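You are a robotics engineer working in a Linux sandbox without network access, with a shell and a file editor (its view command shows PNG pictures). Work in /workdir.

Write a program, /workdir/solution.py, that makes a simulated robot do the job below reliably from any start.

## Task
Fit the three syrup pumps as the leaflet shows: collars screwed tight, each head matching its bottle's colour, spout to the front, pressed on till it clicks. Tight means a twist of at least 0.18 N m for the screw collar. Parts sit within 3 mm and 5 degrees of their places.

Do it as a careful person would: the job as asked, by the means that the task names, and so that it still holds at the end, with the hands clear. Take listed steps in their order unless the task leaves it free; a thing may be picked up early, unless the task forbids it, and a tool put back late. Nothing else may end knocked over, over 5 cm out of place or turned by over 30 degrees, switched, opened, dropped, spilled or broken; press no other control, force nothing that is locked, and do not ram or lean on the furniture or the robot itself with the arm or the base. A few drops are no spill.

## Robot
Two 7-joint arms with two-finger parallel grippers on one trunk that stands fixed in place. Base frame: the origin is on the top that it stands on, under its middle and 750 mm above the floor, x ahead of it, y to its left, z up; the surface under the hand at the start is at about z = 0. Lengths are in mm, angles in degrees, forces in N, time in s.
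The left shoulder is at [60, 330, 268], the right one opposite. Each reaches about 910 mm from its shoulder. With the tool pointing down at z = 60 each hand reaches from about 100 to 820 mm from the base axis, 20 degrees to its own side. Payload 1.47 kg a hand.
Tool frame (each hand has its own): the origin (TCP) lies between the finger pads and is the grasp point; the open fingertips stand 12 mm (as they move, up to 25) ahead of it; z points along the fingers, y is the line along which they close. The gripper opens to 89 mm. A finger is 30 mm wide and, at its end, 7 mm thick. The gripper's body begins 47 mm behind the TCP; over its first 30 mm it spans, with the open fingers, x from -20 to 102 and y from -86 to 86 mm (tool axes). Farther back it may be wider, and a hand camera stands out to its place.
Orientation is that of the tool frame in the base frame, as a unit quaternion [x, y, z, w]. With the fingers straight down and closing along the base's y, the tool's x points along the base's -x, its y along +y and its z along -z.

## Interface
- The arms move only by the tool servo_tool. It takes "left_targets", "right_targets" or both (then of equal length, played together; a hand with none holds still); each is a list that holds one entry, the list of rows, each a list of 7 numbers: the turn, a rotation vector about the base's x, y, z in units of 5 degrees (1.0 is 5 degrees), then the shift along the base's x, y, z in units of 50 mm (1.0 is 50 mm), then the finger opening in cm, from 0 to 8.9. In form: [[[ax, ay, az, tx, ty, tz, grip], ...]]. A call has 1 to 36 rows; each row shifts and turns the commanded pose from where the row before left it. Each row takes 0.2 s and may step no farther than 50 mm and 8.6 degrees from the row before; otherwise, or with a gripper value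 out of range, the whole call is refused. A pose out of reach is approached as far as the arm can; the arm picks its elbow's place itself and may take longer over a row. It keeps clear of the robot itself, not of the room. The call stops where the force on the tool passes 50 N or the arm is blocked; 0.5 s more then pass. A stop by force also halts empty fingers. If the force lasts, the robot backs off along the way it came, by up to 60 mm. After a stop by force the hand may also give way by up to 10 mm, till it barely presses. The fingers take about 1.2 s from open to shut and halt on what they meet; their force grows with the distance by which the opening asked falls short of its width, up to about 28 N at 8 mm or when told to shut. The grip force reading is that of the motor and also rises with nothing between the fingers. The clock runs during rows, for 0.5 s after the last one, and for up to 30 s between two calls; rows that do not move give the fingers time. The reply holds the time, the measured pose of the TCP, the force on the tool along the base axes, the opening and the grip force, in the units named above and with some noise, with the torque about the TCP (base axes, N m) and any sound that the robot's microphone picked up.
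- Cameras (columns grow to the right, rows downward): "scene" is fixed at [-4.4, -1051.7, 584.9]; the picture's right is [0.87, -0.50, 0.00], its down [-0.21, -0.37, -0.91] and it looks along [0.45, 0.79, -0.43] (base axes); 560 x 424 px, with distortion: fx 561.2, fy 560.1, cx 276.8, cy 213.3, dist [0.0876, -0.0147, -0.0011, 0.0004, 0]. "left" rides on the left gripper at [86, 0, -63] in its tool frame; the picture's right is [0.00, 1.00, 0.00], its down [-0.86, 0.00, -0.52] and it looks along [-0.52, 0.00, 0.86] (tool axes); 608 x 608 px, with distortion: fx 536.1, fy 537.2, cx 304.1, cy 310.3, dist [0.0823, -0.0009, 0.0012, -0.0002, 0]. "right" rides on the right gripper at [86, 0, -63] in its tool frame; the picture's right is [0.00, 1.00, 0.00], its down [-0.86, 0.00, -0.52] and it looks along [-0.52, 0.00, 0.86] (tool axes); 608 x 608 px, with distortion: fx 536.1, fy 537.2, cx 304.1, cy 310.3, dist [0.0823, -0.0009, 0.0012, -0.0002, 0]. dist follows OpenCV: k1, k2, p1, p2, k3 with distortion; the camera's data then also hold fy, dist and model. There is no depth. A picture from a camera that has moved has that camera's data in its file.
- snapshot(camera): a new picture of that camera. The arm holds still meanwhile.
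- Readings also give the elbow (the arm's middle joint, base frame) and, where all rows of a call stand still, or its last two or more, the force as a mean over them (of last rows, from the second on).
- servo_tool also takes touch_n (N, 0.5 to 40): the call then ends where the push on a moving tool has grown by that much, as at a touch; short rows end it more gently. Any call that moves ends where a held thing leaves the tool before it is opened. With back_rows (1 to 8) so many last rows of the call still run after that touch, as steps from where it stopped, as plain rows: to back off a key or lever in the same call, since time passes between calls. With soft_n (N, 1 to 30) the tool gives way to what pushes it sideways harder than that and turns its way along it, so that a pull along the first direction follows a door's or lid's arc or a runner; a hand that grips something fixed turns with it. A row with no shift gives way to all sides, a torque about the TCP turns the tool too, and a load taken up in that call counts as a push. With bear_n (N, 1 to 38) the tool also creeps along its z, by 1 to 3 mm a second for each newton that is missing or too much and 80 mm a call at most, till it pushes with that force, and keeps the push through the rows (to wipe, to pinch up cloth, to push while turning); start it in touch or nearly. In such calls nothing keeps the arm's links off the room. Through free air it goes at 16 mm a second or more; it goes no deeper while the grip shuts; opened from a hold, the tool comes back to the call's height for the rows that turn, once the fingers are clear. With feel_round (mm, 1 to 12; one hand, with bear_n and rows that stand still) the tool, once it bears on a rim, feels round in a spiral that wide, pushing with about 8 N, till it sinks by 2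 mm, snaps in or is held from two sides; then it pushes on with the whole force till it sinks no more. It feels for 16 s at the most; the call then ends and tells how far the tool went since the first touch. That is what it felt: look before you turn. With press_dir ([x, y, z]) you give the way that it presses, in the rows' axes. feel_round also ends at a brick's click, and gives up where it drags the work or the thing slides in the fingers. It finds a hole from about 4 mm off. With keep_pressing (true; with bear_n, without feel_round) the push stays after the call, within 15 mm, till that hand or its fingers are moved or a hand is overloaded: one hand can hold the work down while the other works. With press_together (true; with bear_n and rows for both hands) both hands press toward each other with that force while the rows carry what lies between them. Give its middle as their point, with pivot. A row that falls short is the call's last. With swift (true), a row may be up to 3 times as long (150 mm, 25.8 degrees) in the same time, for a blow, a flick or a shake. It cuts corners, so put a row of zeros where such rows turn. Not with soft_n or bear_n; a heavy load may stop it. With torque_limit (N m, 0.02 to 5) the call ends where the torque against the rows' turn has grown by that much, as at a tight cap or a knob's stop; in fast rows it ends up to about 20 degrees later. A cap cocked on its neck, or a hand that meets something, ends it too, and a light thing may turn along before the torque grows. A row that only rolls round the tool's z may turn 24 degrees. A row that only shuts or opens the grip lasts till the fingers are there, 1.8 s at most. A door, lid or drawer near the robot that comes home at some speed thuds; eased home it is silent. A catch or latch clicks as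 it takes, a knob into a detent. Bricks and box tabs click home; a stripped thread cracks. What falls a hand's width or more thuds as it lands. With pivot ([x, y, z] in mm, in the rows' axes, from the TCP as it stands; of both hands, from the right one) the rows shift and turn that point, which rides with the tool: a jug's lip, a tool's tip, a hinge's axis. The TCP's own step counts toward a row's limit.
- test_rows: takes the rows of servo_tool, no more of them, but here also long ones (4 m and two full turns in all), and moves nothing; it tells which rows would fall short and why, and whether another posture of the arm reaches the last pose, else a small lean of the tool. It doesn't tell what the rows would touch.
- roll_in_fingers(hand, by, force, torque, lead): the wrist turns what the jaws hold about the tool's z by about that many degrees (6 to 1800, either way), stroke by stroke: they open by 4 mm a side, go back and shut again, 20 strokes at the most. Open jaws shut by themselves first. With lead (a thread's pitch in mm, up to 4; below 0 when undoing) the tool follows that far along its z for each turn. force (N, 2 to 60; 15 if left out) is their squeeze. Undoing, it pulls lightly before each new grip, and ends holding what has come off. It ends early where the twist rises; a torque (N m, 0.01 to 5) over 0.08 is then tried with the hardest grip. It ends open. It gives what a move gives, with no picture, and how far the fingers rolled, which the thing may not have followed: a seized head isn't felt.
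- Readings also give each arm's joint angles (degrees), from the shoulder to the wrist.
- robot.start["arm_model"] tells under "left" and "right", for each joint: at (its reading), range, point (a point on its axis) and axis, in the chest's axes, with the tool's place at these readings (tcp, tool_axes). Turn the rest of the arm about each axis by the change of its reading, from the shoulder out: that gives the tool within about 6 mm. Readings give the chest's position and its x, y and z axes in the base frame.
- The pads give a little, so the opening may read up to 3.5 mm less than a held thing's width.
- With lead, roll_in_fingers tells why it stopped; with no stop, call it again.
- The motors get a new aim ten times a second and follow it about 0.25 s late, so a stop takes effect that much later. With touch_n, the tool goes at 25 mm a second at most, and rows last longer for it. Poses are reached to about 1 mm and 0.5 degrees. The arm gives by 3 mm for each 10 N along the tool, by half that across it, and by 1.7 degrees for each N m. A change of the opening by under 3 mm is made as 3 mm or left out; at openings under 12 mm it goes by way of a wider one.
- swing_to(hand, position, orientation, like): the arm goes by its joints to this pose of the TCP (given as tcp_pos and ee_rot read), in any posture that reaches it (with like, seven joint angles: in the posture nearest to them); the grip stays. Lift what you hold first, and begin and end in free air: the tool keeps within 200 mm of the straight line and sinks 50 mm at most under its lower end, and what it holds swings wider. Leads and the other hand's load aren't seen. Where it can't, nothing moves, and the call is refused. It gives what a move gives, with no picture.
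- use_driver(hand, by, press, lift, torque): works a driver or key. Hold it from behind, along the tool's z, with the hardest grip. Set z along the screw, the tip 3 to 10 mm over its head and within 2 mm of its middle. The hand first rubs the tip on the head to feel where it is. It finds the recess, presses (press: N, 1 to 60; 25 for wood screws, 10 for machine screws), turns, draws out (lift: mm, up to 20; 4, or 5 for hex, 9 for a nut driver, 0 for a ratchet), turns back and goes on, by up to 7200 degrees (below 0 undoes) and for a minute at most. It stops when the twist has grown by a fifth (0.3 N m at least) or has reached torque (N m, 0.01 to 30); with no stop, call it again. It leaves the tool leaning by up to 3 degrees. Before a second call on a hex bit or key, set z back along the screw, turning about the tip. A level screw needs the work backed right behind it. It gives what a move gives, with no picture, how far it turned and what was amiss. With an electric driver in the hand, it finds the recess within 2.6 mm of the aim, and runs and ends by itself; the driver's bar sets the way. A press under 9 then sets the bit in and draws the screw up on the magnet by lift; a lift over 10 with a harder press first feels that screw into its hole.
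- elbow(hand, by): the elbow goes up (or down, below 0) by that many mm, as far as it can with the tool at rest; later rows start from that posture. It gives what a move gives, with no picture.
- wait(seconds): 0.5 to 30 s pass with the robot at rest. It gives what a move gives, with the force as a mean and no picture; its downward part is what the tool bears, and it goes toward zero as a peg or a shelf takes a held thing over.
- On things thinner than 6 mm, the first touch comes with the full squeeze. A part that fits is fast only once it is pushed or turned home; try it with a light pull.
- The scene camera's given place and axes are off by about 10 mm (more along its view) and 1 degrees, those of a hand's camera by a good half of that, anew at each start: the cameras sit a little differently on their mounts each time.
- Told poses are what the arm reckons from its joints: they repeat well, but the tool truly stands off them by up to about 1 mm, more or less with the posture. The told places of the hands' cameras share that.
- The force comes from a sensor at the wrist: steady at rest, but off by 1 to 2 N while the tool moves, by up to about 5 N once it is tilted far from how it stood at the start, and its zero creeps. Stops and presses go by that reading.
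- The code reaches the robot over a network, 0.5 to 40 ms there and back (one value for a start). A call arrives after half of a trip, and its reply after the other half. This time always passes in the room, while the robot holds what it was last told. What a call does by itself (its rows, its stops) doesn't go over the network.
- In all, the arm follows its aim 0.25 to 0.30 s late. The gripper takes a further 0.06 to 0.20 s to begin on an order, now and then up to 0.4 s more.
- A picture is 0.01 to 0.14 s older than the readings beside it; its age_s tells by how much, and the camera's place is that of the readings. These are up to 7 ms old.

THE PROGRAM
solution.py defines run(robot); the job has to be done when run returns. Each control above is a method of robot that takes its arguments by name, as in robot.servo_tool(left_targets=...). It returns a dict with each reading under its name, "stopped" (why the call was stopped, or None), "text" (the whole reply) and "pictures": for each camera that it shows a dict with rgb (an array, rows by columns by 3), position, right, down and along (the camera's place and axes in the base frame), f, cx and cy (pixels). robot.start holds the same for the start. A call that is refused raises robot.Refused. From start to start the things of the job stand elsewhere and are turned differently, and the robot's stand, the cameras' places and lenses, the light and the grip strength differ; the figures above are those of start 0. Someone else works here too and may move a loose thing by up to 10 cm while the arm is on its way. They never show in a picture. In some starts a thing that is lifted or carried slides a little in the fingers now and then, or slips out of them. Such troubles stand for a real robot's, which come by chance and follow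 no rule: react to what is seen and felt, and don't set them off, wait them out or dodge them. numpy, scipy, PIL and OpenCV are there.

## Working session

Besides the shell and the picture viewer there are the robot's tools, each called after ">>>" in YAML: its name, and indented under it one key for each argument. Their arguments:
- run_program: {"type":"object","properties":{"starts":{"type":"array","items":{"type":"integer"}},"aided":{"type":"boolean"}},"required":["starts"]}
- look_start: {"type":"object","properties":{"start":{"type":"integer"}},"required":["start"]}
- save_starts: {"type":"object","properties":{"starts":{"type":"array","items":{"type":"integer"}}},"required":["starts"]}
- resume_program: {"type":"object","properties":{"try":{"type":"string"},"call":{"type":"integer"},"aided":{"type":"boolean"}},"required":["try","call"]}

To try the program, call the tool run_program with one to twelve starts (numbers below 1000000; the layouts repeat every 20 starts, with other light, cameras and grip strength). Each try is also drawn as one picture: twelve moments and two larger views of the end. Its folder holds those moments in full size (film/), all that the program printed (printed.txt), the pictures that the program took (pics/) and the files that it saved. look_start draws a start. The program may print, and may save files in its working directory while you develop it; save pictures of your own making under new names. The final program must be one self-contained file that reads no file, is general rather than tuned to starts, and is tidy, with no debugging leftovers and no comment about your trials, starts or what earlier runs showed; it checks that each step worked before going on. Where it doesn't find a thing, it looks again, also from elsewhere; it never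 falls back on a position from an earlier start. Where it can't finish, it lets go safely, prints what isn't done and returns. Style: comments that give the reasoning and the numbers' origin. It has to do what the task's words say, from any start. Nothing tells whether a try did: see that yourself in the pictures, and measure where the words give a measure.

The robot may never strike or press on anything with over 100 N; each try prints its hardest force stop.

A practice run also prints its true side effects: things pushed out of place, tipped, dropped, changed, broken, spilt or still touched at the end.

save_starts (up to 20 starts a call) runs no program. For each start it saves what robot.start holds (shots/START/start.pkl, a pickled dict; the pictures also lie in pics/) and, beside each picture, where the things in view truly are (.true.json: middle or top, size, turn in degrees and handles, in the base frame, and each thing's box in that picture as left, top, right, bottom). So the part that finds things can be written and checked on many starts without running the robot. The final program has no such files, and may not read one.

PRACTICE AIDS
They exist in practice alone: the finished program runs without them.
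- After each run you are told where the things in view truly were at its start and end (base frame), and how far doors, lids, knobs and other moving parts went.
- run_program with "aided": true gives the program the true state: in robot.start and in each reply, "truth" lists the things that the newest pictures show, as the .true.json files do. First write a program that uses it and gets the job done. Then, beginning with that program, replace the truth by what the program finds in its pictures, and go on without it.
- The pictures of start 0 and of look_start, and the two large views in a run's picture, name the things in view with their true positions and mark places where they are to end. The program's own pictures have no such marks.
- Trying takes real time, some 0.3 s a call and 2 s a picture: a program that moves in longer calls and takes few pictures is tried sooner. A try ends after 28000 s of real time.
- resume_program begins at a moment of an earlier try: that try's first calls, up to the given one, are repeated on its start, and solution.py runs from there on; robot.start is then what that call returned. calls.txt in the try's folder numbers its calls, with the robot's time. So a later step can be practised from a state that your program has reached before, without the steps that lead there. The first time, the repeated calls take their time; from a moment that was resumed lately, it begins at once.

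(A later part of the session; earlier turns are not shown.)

```bash
cd /workdir/dev; cat src/d_hand.py
```

```text
# ---------------------------------------------------------------- the hands

PLAY = 12       # how much wider than a part the fingers open round it
TOUCH = 5       # N; the force reading wanders by up to 2 N while the tool moves


def fingertip(opening):
    """How far the fingertips stand ahead of the TCP: they swing on 55 mm links, 12 mm ahead when open."""
    return np.sqrt(55 ** 2 - (opening / 2 - 9) ** 2) - 30


def finger_boxes(opening):
    """Both fingers as (low, high) corners in the tool's frame: a thin end, a thick part and the joint."""
    tip, inner = fingertip(opening), opening / 2
    return [np.sort([(-15, side * inner, -47), (15, side * (inner + thick), end)], axis=0)
            for side in (-1, 1) for thick, end in ((7, tip), (14, tip - 10), (21, tip - 40))]


@functools.cache
def hand_points(opening):
    """Points that fill the fingers, knuckles, gripper's body, camera and wrist, in the tool's frame."""
    fine = finger_boxes(opening) + [((-22, -53, -85), (22, 53, -46)), ((-32, -53, -110), (32, 53, -85)),
                                    ((-56, -20, -110), (70, 20, -83)), ((70, -18, -95), (105, 18, -58))]
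    boxes = [(box, 12) for box in fine] + [(((-50, -53, -300), (50, 53, -120)), 30)]
    # The thin links from a finger's joint to its knuckle, which stands out farther the wider the opening.
    links = np.linspace((10, opening / 2 + 21, fingertip(opening) - 42), (10, 52 + 0.42 * opening, -38 - 0.3 * opening), 6)
    return np.vstack([links * (x, y, 1) for x in (-1, 1) for y in (-1, 1)] +
                     [list(itertools.product(*(np.linspace(a, b, int((b - a) / step) + 2) for a, b in zip(*box))))
                      for box, step in boxes])


class Hand:
    """One arm with its gripper and camera."""

    def __init__(self, robot, side):
        self.robot, self.side, self.reply = robot, side, robot.start
        self.model = robot.start['arm_model'][side]
        self.chest = np.array(robot.start['chest position'])
        self.shoulder = self.chest + self.model['point'][0]
        self.told_mount = inv(self.tool) @ told_pose(robot.start['pictures'][side])
        self.mount = self.told_mount        # the camera's pose in the tool's frame
        self.calibrated = False
        self.aim = self.tool        # rows add to the commanded pose, which a load pulls off the measured one
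        self.grip = min(self.opening, 89)
        self.heard = ''

    def read(self, name):
        return np.array(self.reply[f'{self.side}_{name}'], float)

    @property
    def tool(self):
        return pose(self.read('tcp_pos'), Rotation.from_quat(self.read('ee_rot')).as_rotvec(degrees=True))

    @property
    def opening(self):
        return float(self.read('gripper_width'))

    @property
    def force(self):
        return self.read('mean force' if f'{self.side}_mean force' in self.reply else 'contact_force')

    def act(self, control, aim, **arguments):
        """Call a control that moves the hand to `aim`. Returns why it was stopped, if it was; the
        commanded pose is then wherever the tool got to."""
        try:
            self.reply = control(**arguments)
        except self.robot.Refused as refusal:
            raise Refusal(f'the {self.side} arm refused a move: {refusal}')
        stopped = self.reply['stopped'] or ''
        self.heard += str(self.reply.get('heard') or '')
        self.aim = self.tool if stopped or aim is None else aim
        if 'left the tool' in stopped:
            raise Trouble('the part slipped out of the fingers')
        return stopped

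    def rows_to(self, T, rest=0):
        shift, turn = T[:3, 3] - self.aim[:3, 3], turn_of(T @ inv(self.aim))
        count = int(max(norm(shift) / 30, norm(turn) / 8)) + 1
        row = [*map(float, turn / 5 / count), *map(float, shift / 50 / count), self.grip / 10]
        return {f'{self.side}_targets': [[row] * count + [[0] * 6 + [self.grip / 10]] * rest]}

    def move(self, T, rest=0, **options):
        """Go straight to T, then stand for `rest` rows."""
        return self.act(self.robot.servo_tool, T, **self.rows_to(T, rest), **options)

    def go(self, T, careful=False):
        """Go straight to T through what should be free air; a careful move ends at a light touch."""
        if 'fall short' in self.robot.test_rows(**self.rows_to(T))['text']:
            raise Trouble(f'the {self.side} arm cannot reach {T[:3, 3].round()}')
        stopped = self.move(T, rest=2, **({'touch_n': TOUCH} if careful else {}))
        if stopped or norm(self.tool[:3, 3] - T[:3, 3]) > 4:
            self.aim = self.tool
            raise Trouble(f'the {self.side} hand was held up at {self.tool[:3, 3].round()}')

    def settle(self, T):
        """Trim the last half millimetre to T. The joints stick a little, so full steps would hunt."""
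        for _ in range(3):
            error = T[:3, 3] - self.tool[:3, 3]
            if not 0.3 < norm(error[:2]) < 3:
                break
            self.move(pose(0.6 * error) @ self.aim, rest=2)

        self.grip = opening
        self.move(self.aim)

    def snapshot(self):
        return View(self.robot.snapshot(camera=self.side)['pictures'][self.side], self)

    def forward(self, joints):
        """The tool's pose at these joint angles, with a point on each joint's axis and that axis."""
        T, points, axes = pose(self.chest), [], []
        for angle, zero, point, axis in zip(joints, *(self.model[k] for k in ('at', 'point', 'axis'))):
            points.append(carry(T, point))
            axes.append(T[:3, :3] @ axis)
            T = T @ pose(point, np.multiply(axis, angle - zero)) @ pose(np.negative(point))
        tool = pose(self.model['tcp'])
        tool[:3, :3] = np.transpose(self.model['tool_axes'])
        return T @ tool, np.array(points), np.array(axes)

    def joints_near(self, joints, T):
        """The joint angles for the pose T that follow on from these, well inside all limits, or None.
        The third joint stays as it is, and the last only turns the tool about its own z."""
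        joints, line = np.array(joints, float), ((0, 0, 0), (0, 0, -200))
        for _ in range(25):
            now, points, axes = self.forward(joints)
            error = (carry(T, line) - carry(now, line)).ravel()
            if norm(error) < 0.5:
                joints[6] += bearing((inv(now) @ T)[:3, 0])
                low, high = np.transpose(self.model['range'])
                margin = np.array([8, 5, 8, 6, 8, 8, 12])
                return joints if (joints > low + margin).all() and (joints < high - margin).all() else None
            slopes = np.radians(np.hstack([np.cross(axes, at - points) for at in carry(now, line)])).T
            slopes[:, 2] = 0
            step = np.linalg.solve(slopes.T @ slopes + 1e-3 * np.eye(7), slopes.T @ error)
            joints += step / max(1, abs(step).max() / 25)
        return None

    def joints_for(self, T, *onward):
        """Joint angles for the pose T with the elbow straight up, from which the onward poses can be
        reached one after the other; or None."""
        outward = bearing(carry(T, (0, 0, -250)) - self.shoulder)
        for twist in (0, 70, -70):
            first = joints = self.joints_near((outward, -20, 0, 100, twist, 70, 0), T)
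            for goal in onward:
                joints = None if joints is None else self.joints_near(joints, goal)
            if joints is not None and abs(first[4]) < 110:
                return first
        return None

    def swing(self, T):
        """Go by the joints to T, if there is a way. Both ends must be high above everything."""
        joints = self.joints_for(T)
        if joints is None:
            return False
        try:
            stopped = self.act(self.robot.swing_to, T, hand=self.side, position=T[:3, 3].tolist(), like=joints.tolist(),
                               orientation=Rotation.from_matrix(T[:3, :3]).as_quat().tolist())
        except Refusal:
            return False
        if stopped or self.move(T, rest=1):
            raise Trouble(f'the {self.side} arm was stopped in a swing')
        return True

    def roll(self, by):
        """Run a collar along its thread, which rises 3 mm a turn; on the way down, only till the
        twist begins to rise. Returns why it stopped, if it did."""
        limits = {'torque': 0.08, 'lead': 3} if by > 0 else {'torque': 0.5, 'lead': -3}
        stopped = self.act(self.robot.roll_in_fingers, None, hand=self.side, by=by, force=20, **limits)
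        self.grip = self.opening
        return stopped
```

```bash
cd /workdir/dev; cat src/e_station.py
```

```text
# ---------------------------------------------------------------- the station

@dataclass(eq=False)
class Kind:
    """A kind of part. Heights are in its own frame, unless said otherwise."""
    name: str
    whole: list         # its shape
    waiting: list       # what it is spotted by where it waits
    fitted: list        # what shows of it on a bottle
    ring: tuple         # the height and the radii of the circles on it that show from above
    waits: float        # its origin's height in the base frame, on the board or in the holder
    home: np.ndarray    # its pose when fitted, from the neck's rim
    perch: float        # how far over home it rests till it is fastened
    grips: tuple        # where it can be gripped, the best first: the height of the pads, and the width
    rests: tuple        # which way is up, for each way in which it can lie on a flat top

    def surface(self):
        return np.vstack([body.surface() for body in self.whole])

    @property
    def size(self):
        return np.ptp(self.surface, axis=0).max()

    def can_be_held(self, hold, width):
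        """Whether, at this pose in the tool's frame, it lies well on the pads (30 mm wide), with nothing
        else of it in the way of the open fingers or the palm."""
        x, y, z = carry(hold, self.surface).T
        beside, ahead = abs(y) - width / 2, z - fingertip(width)
        in_the_way = (abs(x) < 16.5) & (ahead < 1.5) & (1 < beside) & (beside < PLAY / 2 + 17) | (z < -38)
        return not in_the_way.any() and np.sum((abs(x) < 13) & (ahead < -4) & (abs(beside) < 0.3)) >= 6

    def resting(self, upward):
        """Its pose when it lies that way up at the origin, with its top, if that points aside, along x."""
        T = spin(180) @ pose(turn=(0, -np.degrees(np.arccos(unit(upward)[2])), 0)) @ spin(-bearing(upward))
        return up(-carry(T, self.surface)[:, 2].min()) @ T


PUMP = Kind('pump', PUMP_TOP + PUMP_BODY + DIP_TUBE, PUMP_TOP + PUMP_BODY, PUMP_TOP, (2.5, (15,)),
            130, up(0), 0, ((11, 16), (34, 10), (-14, 22.8)), ((1, 0, 0.09),))
COLLAR = Kind('collar', COLLAR_BODY, COLLAR_BODY, COLLAR_BODY, (0, (8.55, 19)),
              28, up(7), 7.5, ((-10, 39),), ((0, 0, 1), (1, 0, 0), (0, 0, -1)))
HEAD = Kind('head', HEAD_BODY + SPOUT + SPOUT_TIP, HEAD_BODY, HEAD_BODY + SPOUT, (0, (13.5,)),
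            34, up(56) @ spin(-90), 6, ((-10, 28), (-24, 22)),
            ((0, 0, 1), (-0.2, 1, 0.18), (-0.2, -1, 0.18), (0, 0, -1)))
KINDS = (PUMP, COLLAR, HEAD)

# Seen from the front, the leaflet shows red, yellow and green from left to right. The rack's x runs
# that way, so its front is -y; its origin is the middle neck's rim.
COLOURS = ('red', 'yellow', 'green')
HUES = np.array([352, 44, 140])
PITCH = 95
BOARD = 8               # its thickness
RIM_HEIGHT = 142        # 143 on the board, a little less where the rack overhangs it
WORK_AREA = ((60, 700), (-680, 460))
SEEN = 0.55             # the least support that counts as a sighting


@dataclass(eq=False)
class Thing:
    """A part, or a bottle (kind None). Each sighting is a view and the pixel of the thing's origin in it."""
    kind: Kind
    colour: int
    pose: np.ndarray
    support: float = 0
    sightings: tuple = ()

    @property
    def middle(self):
        return carry(self.pose, self.kind.surface.mean(0))


def colour_of(rgb):
    """The index of this colour in COLOURS, or None for a dull or another one."""
    hue, saturation, _ = cv2.cvtColor(np.float32(rgb).reshape(1, 1, 3), cv2.COLOR_RGB2HSV)[0, 0]
    off = abs(wrap(hue - HUES))
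    return int(off.argmin()) if saturation > 0.2 and off.min() < 40 else None


def colour_in(views, T):
    """The colour that most views show for a head at T."""
    core = carry(T, 9 * circle(16) - (0, 0, 5))
    colours = [colour_of(view.colour(core)) for view in views if view.shows(core).mean() > 0.7]
    return max(colours, key=colours.count, default=None)


def stack(count):
    """The shape of a neck with its first `count` parts on, from its rim."""
    return NECK + [body for kind in KINDS[:count] for body in placed(kind.fitted, kind.home)]


def leeway_of(kind, T, level, height, tilt, turn):
    """The leeway for a part at T, in its own frame, from that along and about the base's axes."""
    shifts, turns = (norm(T[:3, :3].T * base, axis=1) for base in ((level, level, height), (tilt, tilt, turn)))
    return (*shifts, *turns[:2], turns[2] * (kind is HEAD))


def turned_to_spout(T, views):
    """The head's pose T, turned about its axis to where the views show a spout's edges."""
    return max((T @ spin(angle) for angle in range(0, 360, 3)),
               key=lambda T: sum(view.match(SPOUT, T, HEAD_BODY) for view in views))


def right_way_up(kind, T, support, views, cover=()):
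    """A collar's outline is the same either way up, so a fit to it is tried the other way up as well."""
    if kind is COLLAR:
        flip = pose((0, 0, -20), (180, 0, 0))
        as_is, flipped = (refine(COLLAR_BODY, T @ F, views, (1, 1, 1, 1, 1, 0), placed(cover, F)) for F in (np.eye(4), flip))
        if flipped[1] > as_is[1] + 0.02:
            return flipped
    return T, support


def gather(things):
    """Merge the sightings of each thing; the best attested come first."""
    merged = []
    for thing in sorted(things, key=lambda t: -t.support):
        for other in merged:
            if thing.colour == other.colour and norm(thing.pose[:2, 3] - other.pose[:2, 3]) < 28:
                if all(thing.sightings[0][0] is not view for view, _ in other.sightings):
                    other.support += thing.support
                    other.sightings += thing.sightings
                break
        else:
            merged.append(thing)
    return sorted(merged, key=lambda t: -t.support)


def columns(shape, T):
    """Upright columns that cover a shape, as rows of x, y, top and radius."""
    rows = []
    for body in placed(shape, T):
        radii, heights = body.outline.T
        for height in np.linspace(heights[0], heights[-1], int(np.ptp(heights) / 10) + 2):
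            radius = np.interp(height + np.arange(-5, 6), heights, radii).max()
            x, y, z = carry(body.frame, (0, 0, height))
            rows.append((x, y, z + radius * norm(body.frame[:2, 2]), radius))
    return rows


def block(T, length, width, top):
    """Columns that cover a block round T, up to this height over it."""
    xs, ys = (np.linspace(16 - side / 2, side / 2 - 16, int(side / 20)) for side in (length, width))
    return [(*carry(T, (x, y, top)), 17) for x, y in itertools.product(xs, ys)]


def room(points, obstacles):
    """How far the nearest of these columns is from any of the points."""
    points, obstacles = np.float32(points), np.float32(obstacles)
    x, y, z = np.moveaxis(points[:, None] - obstacles[:, :3], -1, 0)
    return np.maximum(np.hypot(x, y) - obstacles[:, 3], z).min()


class Station:
    """What is known of the rack and the parts."""

    def __init__(self):
        self.rack = None
        self.fitted = [0, 0, 0]     # how many parts are home on each bottle
        self.touched = False        # whether anything may have been put on a bottle yet
        self.loose = []
        self.held = None            # the part in the fingers; its pose is where it was taken from
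        self.places = {kind: [] for kind in KINDS}      # where parts were seen waiting
        self.refuted = []           # where the hand came for a part and did not find it

    def rim(self, bottle):
        return self.rack @ pose(((bottle - 1) * PITCH, 0, 0))

    def offset(self, thing, bottle):
        """The part's pose from where it belongs on this bottle."""
        return inv(self.rim(bottle) @ thing.kind.home) @ thing.pose

    def bottle_under(self, thing):
        """The bottle that this part is on top of, or None."""
        return next((i for i in range(3) if norm(thing.middle[:2] - self.rim(i)[:2, 3]) < 25), None)

    def sits_on(self, thing, bottle):
        """Whether the part sits squarely on this bottle, ready to be fastened."""
        off = self.offset(thing, bottle)
        return (thing.colour in (None, bottle) and self.fitted[bottle] == KINDS.index(thing.kind)
                and norm(off[:2, 3]) < 4 and tilt_of(off) < 7 and -3 < off[2, 3] < thing.kind.perch + 3.5)

    def missing(self, kind):
        """The colours (None but for heads) of the parts of this kind whose whereabouts are unknown."""
        colours = [i if kind is HEAD else None for i in range(3) if self.fitted[i] <= KINDS.index(kind)]
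        for thing in self.loose:
            if thing.kind is kind and thing.colour in colours:
                colours.remove(thing.colour)
        return colours

    def credit(self, thing):
        return thing.support - 0.15 * sum(norm(thing.pose[:3, 3] - at) < 6 for at in self.refuted)

    def rack_shape(self):
        return [body for i in range(3) for body in placed(stack(self.fitted[i]), pose(((i - 1) * PITCH, 0, 0)))]

    def obstacles(self, *without):
        """Columns that cover everything known, but for these loose parts and these bottles' tops."""
        rows = [(60, side * 330, 420, 70) for side in (-1, 1)]              # the arms' bases
        if self.places[PUMP]:       # the pumps' holder, and the leaflet that leans back beyond the board's other end
            first, last = min(self.places[PUMP]), max(self.places[PUMP])
            way = np.subtract(last, first)
            rows += block(pose((*first + way / 2, BOARD)) @ spin(bearing(way)), norm(way) + 70, 70, 56)
            span = np.arange(first[1] - 350, -720, -45)
            rows += [(520 + 30 * i, y, 53 * (i + 1), 40) for i in range(5) for y in span]
        for thing in self.loose:
            rows += columns(thing.kind.whole, thing.pose) if thing not in without else []
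        if self.rack is not None:
            rows += block(self.rack, 284, 94, -104) + block(self.rack, 268, 78, -22)    # the tray and the bottles
            for bottle in {0, 1, 2} - set(without):
                rows += columns(stack(self.fitted[bottle]), self.rim(bottle))
        return rows

    def showing(self, views, T):
        """The views that have a free line of sight to just over T."""
        at, obstacles = T[:3, 3] + (0, 0, 5), self.obstacles()
        return [view for view in views
                if view.shows(at[None]).all() and room(np.linspace(at, view.camera[:3, 3], 80)[:60], obstacles) > 0]

    # ------------------------------------------------------------ the rack

    def spot_bottles(self, view):
        perched = [count + 1 for count in self.fitted if count < 3 and self.touched]
        for count in {*self.fitted, *perched}:
            last = KINDS[count - 1]
            height, radii = (last.home[2, 3] + last.ring[0], last.ring[1]) if count else (0, (12.2, 15.2))
            shape = [body for body in stack(count) if body.rims]
            for centre in view.rings(RIM_HEIGHT + height, radii):
                T = pose(centre) @ up(-height)
                colour = colour_of(view.colour(carry(T @ up(-24), 28 * circle(24))))
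                if colour is not None and count - self.fitted[colour] in (0, 1):
                    T, support = refine(shape, T, [view], (3, 3, 8, 0, 0, 0))
                    if support > SEEN:
                        yield Thing(None, colour, T, support, ((view, view.project(T[:3, 3])),))

    def find_rack(self, views):
        """Any two bottles at the right distance tell the rack's pose. Returns its bottles."""
        bottles = gather([bottle for view in views for bottle in self.spot_bottles(view)])
        pairs = [(a, b) for a, b in itertools.permutations(bottles, 2) if a.colour < b.colour
                 and abs(norm(b.pose[:2, 3] - a.pose[:2, 3]) / (b.colour - a.colour) - PITCH) < 10]
        if not pairs:
            return []
        a, b = max(pairs, key=lambda pair: pair[0].support * pair[1].support)
        T = a.pose @ spin(bearing(b.pose[:3, 3] - a.pose[:3, 3])) @ pose(((1 - a.colour) * PITCH, 0, 0))
        self.rack = refine(self.rack_shape(), T, views, (4, 4, 5, 0.5, 2, 2))[0]
        return [t for t in bottles if norm(self.rim(t.colour)[:2, 3] - t.pose[:2, 3]) < 25]

    def track_rack(self, views):
        """Follow small moves of the rack, which may also rock where it overhangs the board."""
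        cover = [body for thing in self.loose if self.bottle_under(thing) is not None
                 for body in placed(thing.kind.fitted, inv(self.rack) @ thing.pose)]
        # A leaning hand's camera may show too little of the rack: a neck has some 150 edge points.
        if sum(len(view.edges(self.rack_shape(), self.rack, cover)[0]) for view in views) > 100:
            self.rack, support = locate(self.rack_shape(), self.rack, views, (3, 3, 0.7, 0.3, 0.7, 1), cover)
            if support < 0.35:
                self.rack = None
                raise Trouble('the rack is not where it was')

    # ------------------------------------------------------------ the parts

    def spot_parts(self, view, kind):
        """Parts that stand upright on the board or in the holder."""
        for centre in view.rings(kind.waits + kind.ring[0], kind.ring[1]):
            colour = colour_of(view.colour(carry(pose(centre), (8 if kind is HEAD else 12) * circle(16))))
            # What seems to lie behind something known is that thing itself, taken at a wrong height.
            if (colour is None) != (kind is HEAD) and self.showing([view], pose(centre)):
                T, support = refine(kind.waiting, pose(centre) @ up(-kind.ring[0]), [view], (3, 3, 8, 0, 0, 0))
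                if support > SEEN:
                    yield Thing(kind, colour, T, support, ((view, view.project(T[:3, 3])),))

    def spot_on(self, bottle, kind, views):
        """The part of this kind on top of this bottle, or None. It is noted among the loose parts."""
        self.loose = [thing for thing in self.loose if self.bottle_under(thing) != bottle]
        rim, T, support = self.rim(bottle), None, 0
        # It sits squarely; or is caught on the pump's flange or stem; or hangs on the stem's tip like a cap.
        guesses = [(up(kind.perch / 2), (1.5, 1.5, 4, 1.5, 1.5, 0)), (up(13), (2, 2, 3, 5, 5, 0))]
        guesses += [(spin(yaw) @ pose((14, 0, 28), (0, 50, 0)), (3, 3, 3, 12, 12, 0))
                    for yaw in range(0, 360, 45) if kind is COLLAR]
        for off, leeway in guesses:
            if support < 0.65:
                start = rim @ kind.home @ off
                below = placed(stack(KINDS.index(kind)), rim)
                fit = locate(kind.fitted[:1], start, views, leeway, placed(below, inv(start)))
                fit = right_way_up(kind, *fit, views, placed(below, inv(fit[0])))
                T, support = max((T, support), fit, key=lambda fit: fit[1])
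        colour = colour_in(views, T) if kind is HEAD else None
        if support < SEEN or colour not in self.missing(kind):
            return None
        if kind is HEAD:
            T = refine(kind.fitted, turned_to_spout(T, views), views, (0.3, 0.3, 0.5, 0.5, 0.5, 4))[0]
        self.loose.append(Thing(kind, colour, T, support))
        return self.loose[-1]

    def confirm(self, thing, views, leeway):
        """Fit a part to all views that should show it; a chance likeness holds in only one of them."""
        kind, shape, views = thing.kind, thing.kind.waiting, self.showing(views, thing.pose)
        if views and thing.colour in self.missing(kind):
            if kind is HEAD:
                shape, thing.pose = HEAD.whole, turned_to_spout(locate(shape, thing.pose, views, leeway)[0], views)
            thing.pose, thing.support = right_way_up(kind, *locate(shape, thing.pose, views, leeway), views)
            return self.credit(thing) > SEEN and abs(thing.middle[2] - kind.surface[:, 2].mean() - kind.waits) < 6

    def find_parts(self, views, close_views):
        """Forget where the loose parts were, and find them on the bottles or where they wait."""
        self.loose = []
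        for bottle, count in enumerate(self.fitted):
            if count < 3 and self.touched:
                self.spot_on(bottle, KINDS[count], close_views)
        self.track_rack(close_views)
        for kind in KINDS:
            for thing in gather([part for view in views for part in self.spot_parts(view, kind)]):
                if self.confirm(thing, views, (2, 2, 4, 0, 0, 3)):
                    self.loose.append(thing)
                    self.places[kind].append(tuple(thing.pose[:2, 3]))

    def spot_lying(self, kind, relief, views):
        """What may be parts that lie on the board or the table, the likeliest first."""
        guesses, obstacles = [], self.obstacles()
        for upward, floor in itertools.product(kind.rests, (0, BOARD)):
            turns = np.arange(0, 360, 400 / kind.size)      # steps that move its ends by 3.5 mm
            if kind is COLLAR:      # it is round, and which way up it lies is told later
                turns = turns[:1] if upward[2] else turns[turns < 180]
            for half in np.array_split(turns, min(len(turns), 2)):
                guesses += relief.seek(kind.whole, up(floor) @ kind.resting(upward), half)
        for _, T in sorted(guesses, key=lambda guess: -guess[0]):
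            points = carry(T, kind.surface[::20])
            shown = [view for view in views if view.shows(points).mean() > 0.6]
            colour = colour_in(shown, T) if kind is HEAD else None
            if shown and colour in self.missing(kind) and room([points.mean(0)], obstacles) > 0:
                fit = locate(kind.whole, T, shown[:5], leeway_of(kind, T, 2, 2, 5, 4))
                yield Thing(kind, colour, *right_way_up(kind, *fit, shown))

    def find_fallen(self, views):
        """Find missing parts that lie anyhow. All that is known is blotted out of the views."""
        for view, (x, y, top, radius) in itertools.product(views, self.obstacles()):
            view.blot_out([Lathe([(radius - 3, 20), (radius - 3, np.clip(top, 21, 250))])], pose((x, y, 0)))
        relief = Relief(views)
        for kind in filter(self.missing, KINDS):
            things = list(itertools.islice(self.spot_lying(kind, relief, views), 50))
            for thing in sorted(things, key=self.credit, reverse=True):
                apart = all(norm(thing.middle - other.middle) > 20 for other in self.loose)
                if self.credit(thing) > SEEN + 0.05 and thing.colour in self.missing(kind) and apart:
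                    self.loose.append(thing)

    def calibrate(self, hand, views):
        """Find the camera's mount that brings all sightings of each bottle and part to one point.
        Returns the typical misfit, in half pixels."""
        marks = self.find_rack(views)
        for kind in KINDS:
            marks += gather([part for view in views for part in self.spot_parts(view, kind)])[:3]
        marks = [t for t in marks if len(t.sightings) > 1]
        start = np.concatenate([np.zeros(6)] + [t.pose[:3, 3] for t in marks])
        heights = np.array([t.kind.waits if t.kind else RIM_HEIGHT for t in marks])
        doubt = np.array([1 if t.kind else 5 for t in marks])

        def misfit(x):
            hand.mount = hand.told_mount @ pose(x[:3], x[3:6])
            places = x[6:].reshape(-1, 3)
            pixels = [view.project(at) - seen for at, t in zip(places, marks) for view, seen in t.sightings]
            return np.concatenate([np.ravel(pixels) / 0.5, (places[:, 2] - heights) / doubt, x[:3] / 15, x[3:6]])

        if len(marks) < 4:
            return np.inf
        return np.median(abs(misfit(least_squares(misfit, start, loss='soft_l1').x)))
```

```bash
cd /workdir/dev; head -270 src/f_job.py
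```

```text
# ---------------------------------------------------------------- the job

SPOTS = ((320, -340), (320, -120), (320, 100), (480, -80))      # these views cover the board
MORE_SPOTS = ((200, -500), (430, -440), (210, -120), (220, 120), (460, 180), (500, -240))
LEANS = [0] + [side * lean for lean in (12, 24, *range(40, 150, 10)) for side in (1, -1)]
BACK = 65       # how far the hand stands back from a part before and after a grip
TIGHT = 0.33    # N m
ATTEMPTS = 7


class Job:
    def __init__(self, robot):
        self.hand, self.idle = Hand(robot, 'right'), Hand(robot, 'left')
        self.station = Station()
        self.hold = None        # the held part's pose in the tool's frame
        self.width = 0          # and its width between the pads
        self.tried = []         # the tool poses that were planned for the part now due

    # ------------------------------------------------------------ getting about

    def lifted(self, T, hanging=0):
        """The pose T raised to where the hand passes over the leaflet (265 high), and what hangs
        that far from it over the bottles' tops (200)."""
        return up(max(0, 268 - carry(T, hand_points(89))[:, 2].min(), 204 + hanging - T[2, 3])) @ T

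    def hanging(self, kind, hold):
        return norm(carry(hold, kind.surface), axis=1).max()

    def aloft(self, T):
        held = self.station.held
        return self.lifted(T, self.hanging(held.kind, self.hold) if held else 0)

    def rise(self):
        T = self.aloft(self.hand.aim)
        if T[2, 3] > self.hand.aim[2, 3] + 2:
            self.hand.go(T)

    def travel(self, T):
        hand, over = self.hand, self.aloft(T)
        self.rise()
        if not hand.swing(over):        # from one lean to another the tool may sink too far: go by an upright pose
            midway = (hand.aim[:3, 3] + over[:3, 3]) / 2
            midway[:2] += 40 * unit(midway[:2] - hand.shoulder[:2])
            if not (hand.swing(self.aloft(pose(midway) @ downward(bearing(hand.shoulder - midway)))) and hand.swing(over)):
                raise Trouble(f'the arm found no way to {over[:3, 3].round()}')
        if hand.aim[2, 3] > T[2, 3] + 1:
            hand.go(T, careful=True)

    def upright(self, bottle, height, side=150):
        """The tool along the bottle's axis, this high over its rim. `side` is the camera's bearing round
        the tool, from the way out from the shoulder."""
        rim = self.station.rim(bottle)
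        yaw = bearing(rim[:3, 3] - self.hand.shoulder) + side + 180 - bearing(rim[:3, 0])
        return rim @ up(height) @ downward(yaw)

    # ------------------------------------------------------------ planning

    def workable(self, options, kind, *without):
        """Of (cost, tool pose, part's pose, width) options, yield the tool poses and widths that have
        room and are in reach, the best first."""
        obstacles, ranked = self.station.obstacles(*without), []
        for cost, T, part, width in options:
            points = hand_points(width + PLAY)
            gap = min(room(carry(end, points), obstacles) for end in (T, T @ up(-BACK)))
            tries = sum(norm(T[:3, 3] - other[:3, 3]) < 15 and norm(turn_of(inv(T) @ other)) < 25 for other in self.tried)
            if gap > 3 and tries < 2:
                # Only what is known is an obstacle, so camera and wrist had better be on the robot's side.
                cost += max(0, 20 - gap) + 10 * tries + 1.5 * T[0, 0] - 5 * T[0, 2]
                ranked.append((cost, T, inv(T) @ part, width))
        for _, T, hold, width in sorted(ranked, key=lambda option: option[0]):
            back = T @ up(-BACK)
            if all(self.hand.joints_for(*way) is not None
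                   for way in ((self.lifted(T, self.hanging(kind, hold)), T), (self.lifted(back), back, T))):
                yield T, width

    def over_floor(self, T, width, kind, part):
        """Whether the hand stays over what the part stands on: the board, or the table beside it."""
        floor = BOARD if carry(part, kind.surface)[:, 2].min() > BOARD / 2 else 0
        return carry(T, hand_points(width))[:, 2].min() > floor + 1.5

    def grips(self, thing):
        """The pads close level on the part's sides. Leaning the hand from the part's axis gains reach
        close to the arm's base, room beside the rack, and a hold on a part that has fallen over.
        Such a part can also be taken by its ends, to get it out of a tight place."""
        kind, options = thing.kind, []
        upward = bearing(thing.pose[2]) if 10 < tilt_of(thing.pose) < 170 else 0
        yaws, length = upward + np.arange(0, 360, 20), np.ptp(kind.surface[:, 2])
        # A spout that points at the camera (yaw 180) hides the stem from it.
        ways = [(0.3 * abs(lean) + 5 * rank + 4 * (kind is HEAD and yaw == 180), downward(yaw, lean), *grip)
                for (rank, grip), yaw, lean in itertools.product(enumerate(kind.grips), yaws, LEANS)]
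        ways += [(50, spin(yaw + 10) @ pose(turn=(roll, 0, 0)), -length / 2, length)
                 for yaw in yaws for roll in (90, -90) if kind is not PUMP]
        for cost, turn, height, width in ways:
            if abs((thing.pose @ turn)[2, 1]) > 0.25 or (thing.pose @ turn)[2, 2] > -0.45:
                continue
            # The pads may shift along the axis, and the fingertips reach this deep past it.
            for shift, depth in itertools.product((0, -3, 3, -6, 6, -8), (6, 3, 0)):
                T = thing.pose @ up(height + shift) @ turn @ up(depth - fingertip(width))
                if kind.can_be_held(inv(T) @ thing.pose, width) and self.over_floor(T, width, kind, thing.pose):
                    options.append((cost + 0.2 * abs(shift) - 0.5 * depth, T, thing.pose, width))
                    break
        return self.workable(options, kind, thing)

    def placings(self, kind, hold, width, bottle):
        """The tool poses that bring a part, held so, home on the bottle. A head that can't be put on
        with its spout to the front is turned afterwards. Collars and heads fit so closely that the camera
        has to see them from above."""
        home, options = self.station.rim(bottle) @ kind.home, []
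        in_sight = kind is PUMP or (inv(hold) @ self.hand.mount)[2, 3] > 20
        for yaw in range(-180, 180, 15):
            T = home @ spin(yaw) @ inv(hold)
            if in_sight and T[2, 2] < 0.2 and abs(T[2, 1]) < 0.3:
                options.append(((kind is HEAD and yaw != 0) * (30 + abs(yaw) / 5), T, home @ spin(yaw), width))
        return self.workable(options, kind, bottle)

    def plans(self, thing, bottle):
        """The grips on a part with which it can go straight onto the bottle."""
        for T, width in self.grips(thing):
            if next(self.placings(thing.kind, inv(T) @ thing.pose, width, bottle), None):
                yield T, width

    def better_place(self, thing, hold, width, bottle):
        """A pose in which a part, held so, can be set down, upright or on its side, where some part waited
        before, and from which it can then go straight onto the bottle; or None."""
        kind, options, obstacles = thing.kind, [], self.station.obstacles(thing)
        places = {tuple(np.round(place, -1)) for place in self.station.places[COLLAR] + self.station.places[HEAD]}
        for place, yaw, lean in itertools.product(places, range(0, 360, 40), range(-60, 61, 6)):
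            part = pose(turn=turn_of(downward(yaw, lean) @ hold))
            part[:3, 3] = *place, BOARD - carry(part, kind.surface)[:, 2].min()
            T, tilt = part @ inv(hold), tilt_of(part)
            # A head that lay any higher would stand on its spout and tumble.
            if (tilt < 4 and kind is not PUMP or 75 < tilt < 102 and part[2, 3] < BOARD + 24):
                space = room(carry(part, kind.surface[::20]), obstacles)
                if space > 30 and self.over_floor(T, width, kind, part):
                    options.append((0.3 * min(tilt, 10 + abs(tilt - 85)) - 0.2 * min(space, 100), T, part, width))
        for T, _ in itertools.islice(self.workable(options, kind, thing), 0, 24, 3):
            if next(self.plans(Thing(kind, thing.colour, T @ hold), bottle), None):
                return T @ hold
        return None

    # ------------------------------------------------------------ looking

    def look(self, T):
        self.travel(T)
        return self.hand.snapshot()

    def look_down(self, spot):
        """A picture of this spot from nearly straight above, as a list that is empty if it is out of reach."""
        turn = downward(bearing(spot - self.hand.shoulder[:2]) + 180, -20) @ pose(turn=turn_of(self.hand.mount))
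        for distance in (470, 400):
            T = pose((*spot, 0)) @ turn @ up(-distance) @ inv(self.hand.mount)
            if self.hand.joints_for(self.aloft(T)) is not None:
                return [self.look(self.aloft(T))]
        return []

    def look_round(self, bottle, sides):
        return [self.look(self.aloft(self.upright(bottle, 140, side))) for side in sides]

    def survey(self):
        """Find the rack and all loose parts anew, looking from more places while anything is missing."""
        station, hand, more = self.station, self.hand, list(MORE_SPOTS)
        hand.set_grip(89)
        views = [view for spot in SPOTS for view in self.look_down(spot)]
        while not station.find_rack(views):
            if not more:
                raise Trouble('the rack is nowhere to be seen')
            views += self.look_down(more.pop())
        # Turning the tool on the spot shows exactly where its axis runs in the camera's picture.
        close_views = self.look_round(1, (-120, 0, 120))
        views += close_views
        if not hand.calibrated:
            station.calibrate(hand, views)
            if station.calibrate(hand, views) > 1.5:
                hand.mount = hand.told_mount
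                raise Trouble('the pictures do not agree on where things are')
            hand.calibrated = True
            station.find_rack(views)
        station.find_parts(views, close_views)
        if any(map(station.missing, KINDS)):
            views += [view for spot in more for view in self.look_down(spot)]
            station.find_parts(views, close_views)
            if any(map(station.missing, KINDS)):
                station.find_fallen(views)

    def examine(self, kind, bottle):
        """Look at the part on a bottle from two sides."""
        views = self.look_round(bottle, (-120, 120))
        thing = self.station.spot_on(bottle, kind, views)
        self.station.track_rack(views)
        if not (thing and self.station.sits_on(thing, bottle)):
            raise Trouble(f'the {kind.name} does not sit on its bottle')
        return thing

    def check_hold(self):
        """See how the part lies in the fingers now; it may have slid or pivoted between the pads.
        Returns the view, for whatever else it shows."""
        kind, view = self.station.held.kind, self.hand.snapshot()
        square = spin(bearing(inv(self.hold)[:3, 1]) - 90)      # turns the part's y to the closing line
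        for scale in (1, 3):
            T, support = locate(placed(kind.whole, inv(square)), view.tool @ self.hold @ square, [view],
                                (2 * scale, 0.7, 3 * scale, 0.4, 3 * scale, 3 * scale * (kind is HEAD)))
            if support > SEEN:
                break
        if support < 0.45 or abs(self.hand.opening - self.width) > 4:
            raise Trouble(f'the {kind.name} is not as it was in the fingers')
        self.hold = inv(view.tool) @ T @ inv(square)
        view.blot_out(kind.whole, view.tool @ self.hold)
        return view

    # ------------------------------------------------------------ handling

    def take(self, thing, T, width):
        """Close the fingers on a part, with the tool at about T. Returns the force reading before that."""
        hand, kind, grip = self.hand, thing.kind, inv(thing.pose) @ T
        self.tried.append(T)
        self.rise()
        hand.set_grip(width + PLAY)
        self.travel(T @ up(-BACK))
        views, expected, slack = [], thing.pose, 1 if tilt_of(thing.pose) < 5 else 3
        for _ in range(2):      # from a little way off, and again with the fingers round it
            views.append(hand.snapshot())
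            shape = kind.waiting if kind is PUMP else kind.whole
            thing.pose = locate(shape, thing.pose, views, leeway_of(kind, thing.pose, 3, 0.7 * slack, slack, 4))[0]
            # The newest picture has to bear this out by itself: the part may just have been moved.
            seen, support = right_way_up(kind, *refine(shape, thing.pose, views[-1:], (0.3,) * 6), views)
            if support < 0.5 or seen[:3, 2] @ expected[:3, 2] < 0:
                self.station.refuted.append(expected[:3, 3])
                raise Trouble(f'the {kind.name} is not as it was seen')
            hand.go(thing.pose @ grip, careful=True)
        zero = hand.force
        hand.set_grip(0)
        self.width, self.hold = width, inv(hand.tool) @ thing.pose
        if abs(hand.opening - width) > 3:
            self.release()
            raise Trouble(f'the fingers did not close on the {kind.name}')
        return zero

    def pick(self, thing, T, width):
        self.take(thing, T, width)
        self.station.touched = True
        try:
            self.hand.go(up(60) @ self.hand.aim, careful=True)
        except Trouble:
            self.release()
            raise
        self.station.loose.remove(thing)
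        self.station.held = thing
        self.check_hold()

    def release(self):
        self.hand.set_grip(self.width + PLAY)
        self.station.held = None
        self.hand.go(self.hand.tool @ up(-BACK), careful=True)

    def set_down(self, part):
        """Put the held part down at this pose."""
        self.travel(up(5) @ part @ inv(self.hold))
        self.hand.move(up(-15) @ self.hand.aim, touch_n=3)
        self.release()

    def relax(self, zero):
        """Take the load off the tool, so that nothing springs when the fingers open."""
        for _ in range(8):
            load = self.hand.force - zero
            if norm(load * (1, 1, 0.5)) < 1.2:
                break
            self.hand.move(pose(load * (0.11, 0.11, 0.3)) @ self.hand.aim, rest=3)

    def press(self, axis, zero, force):
        """Push along -axis in short steps till a click or this force. The arm gives about 1 mm for
```

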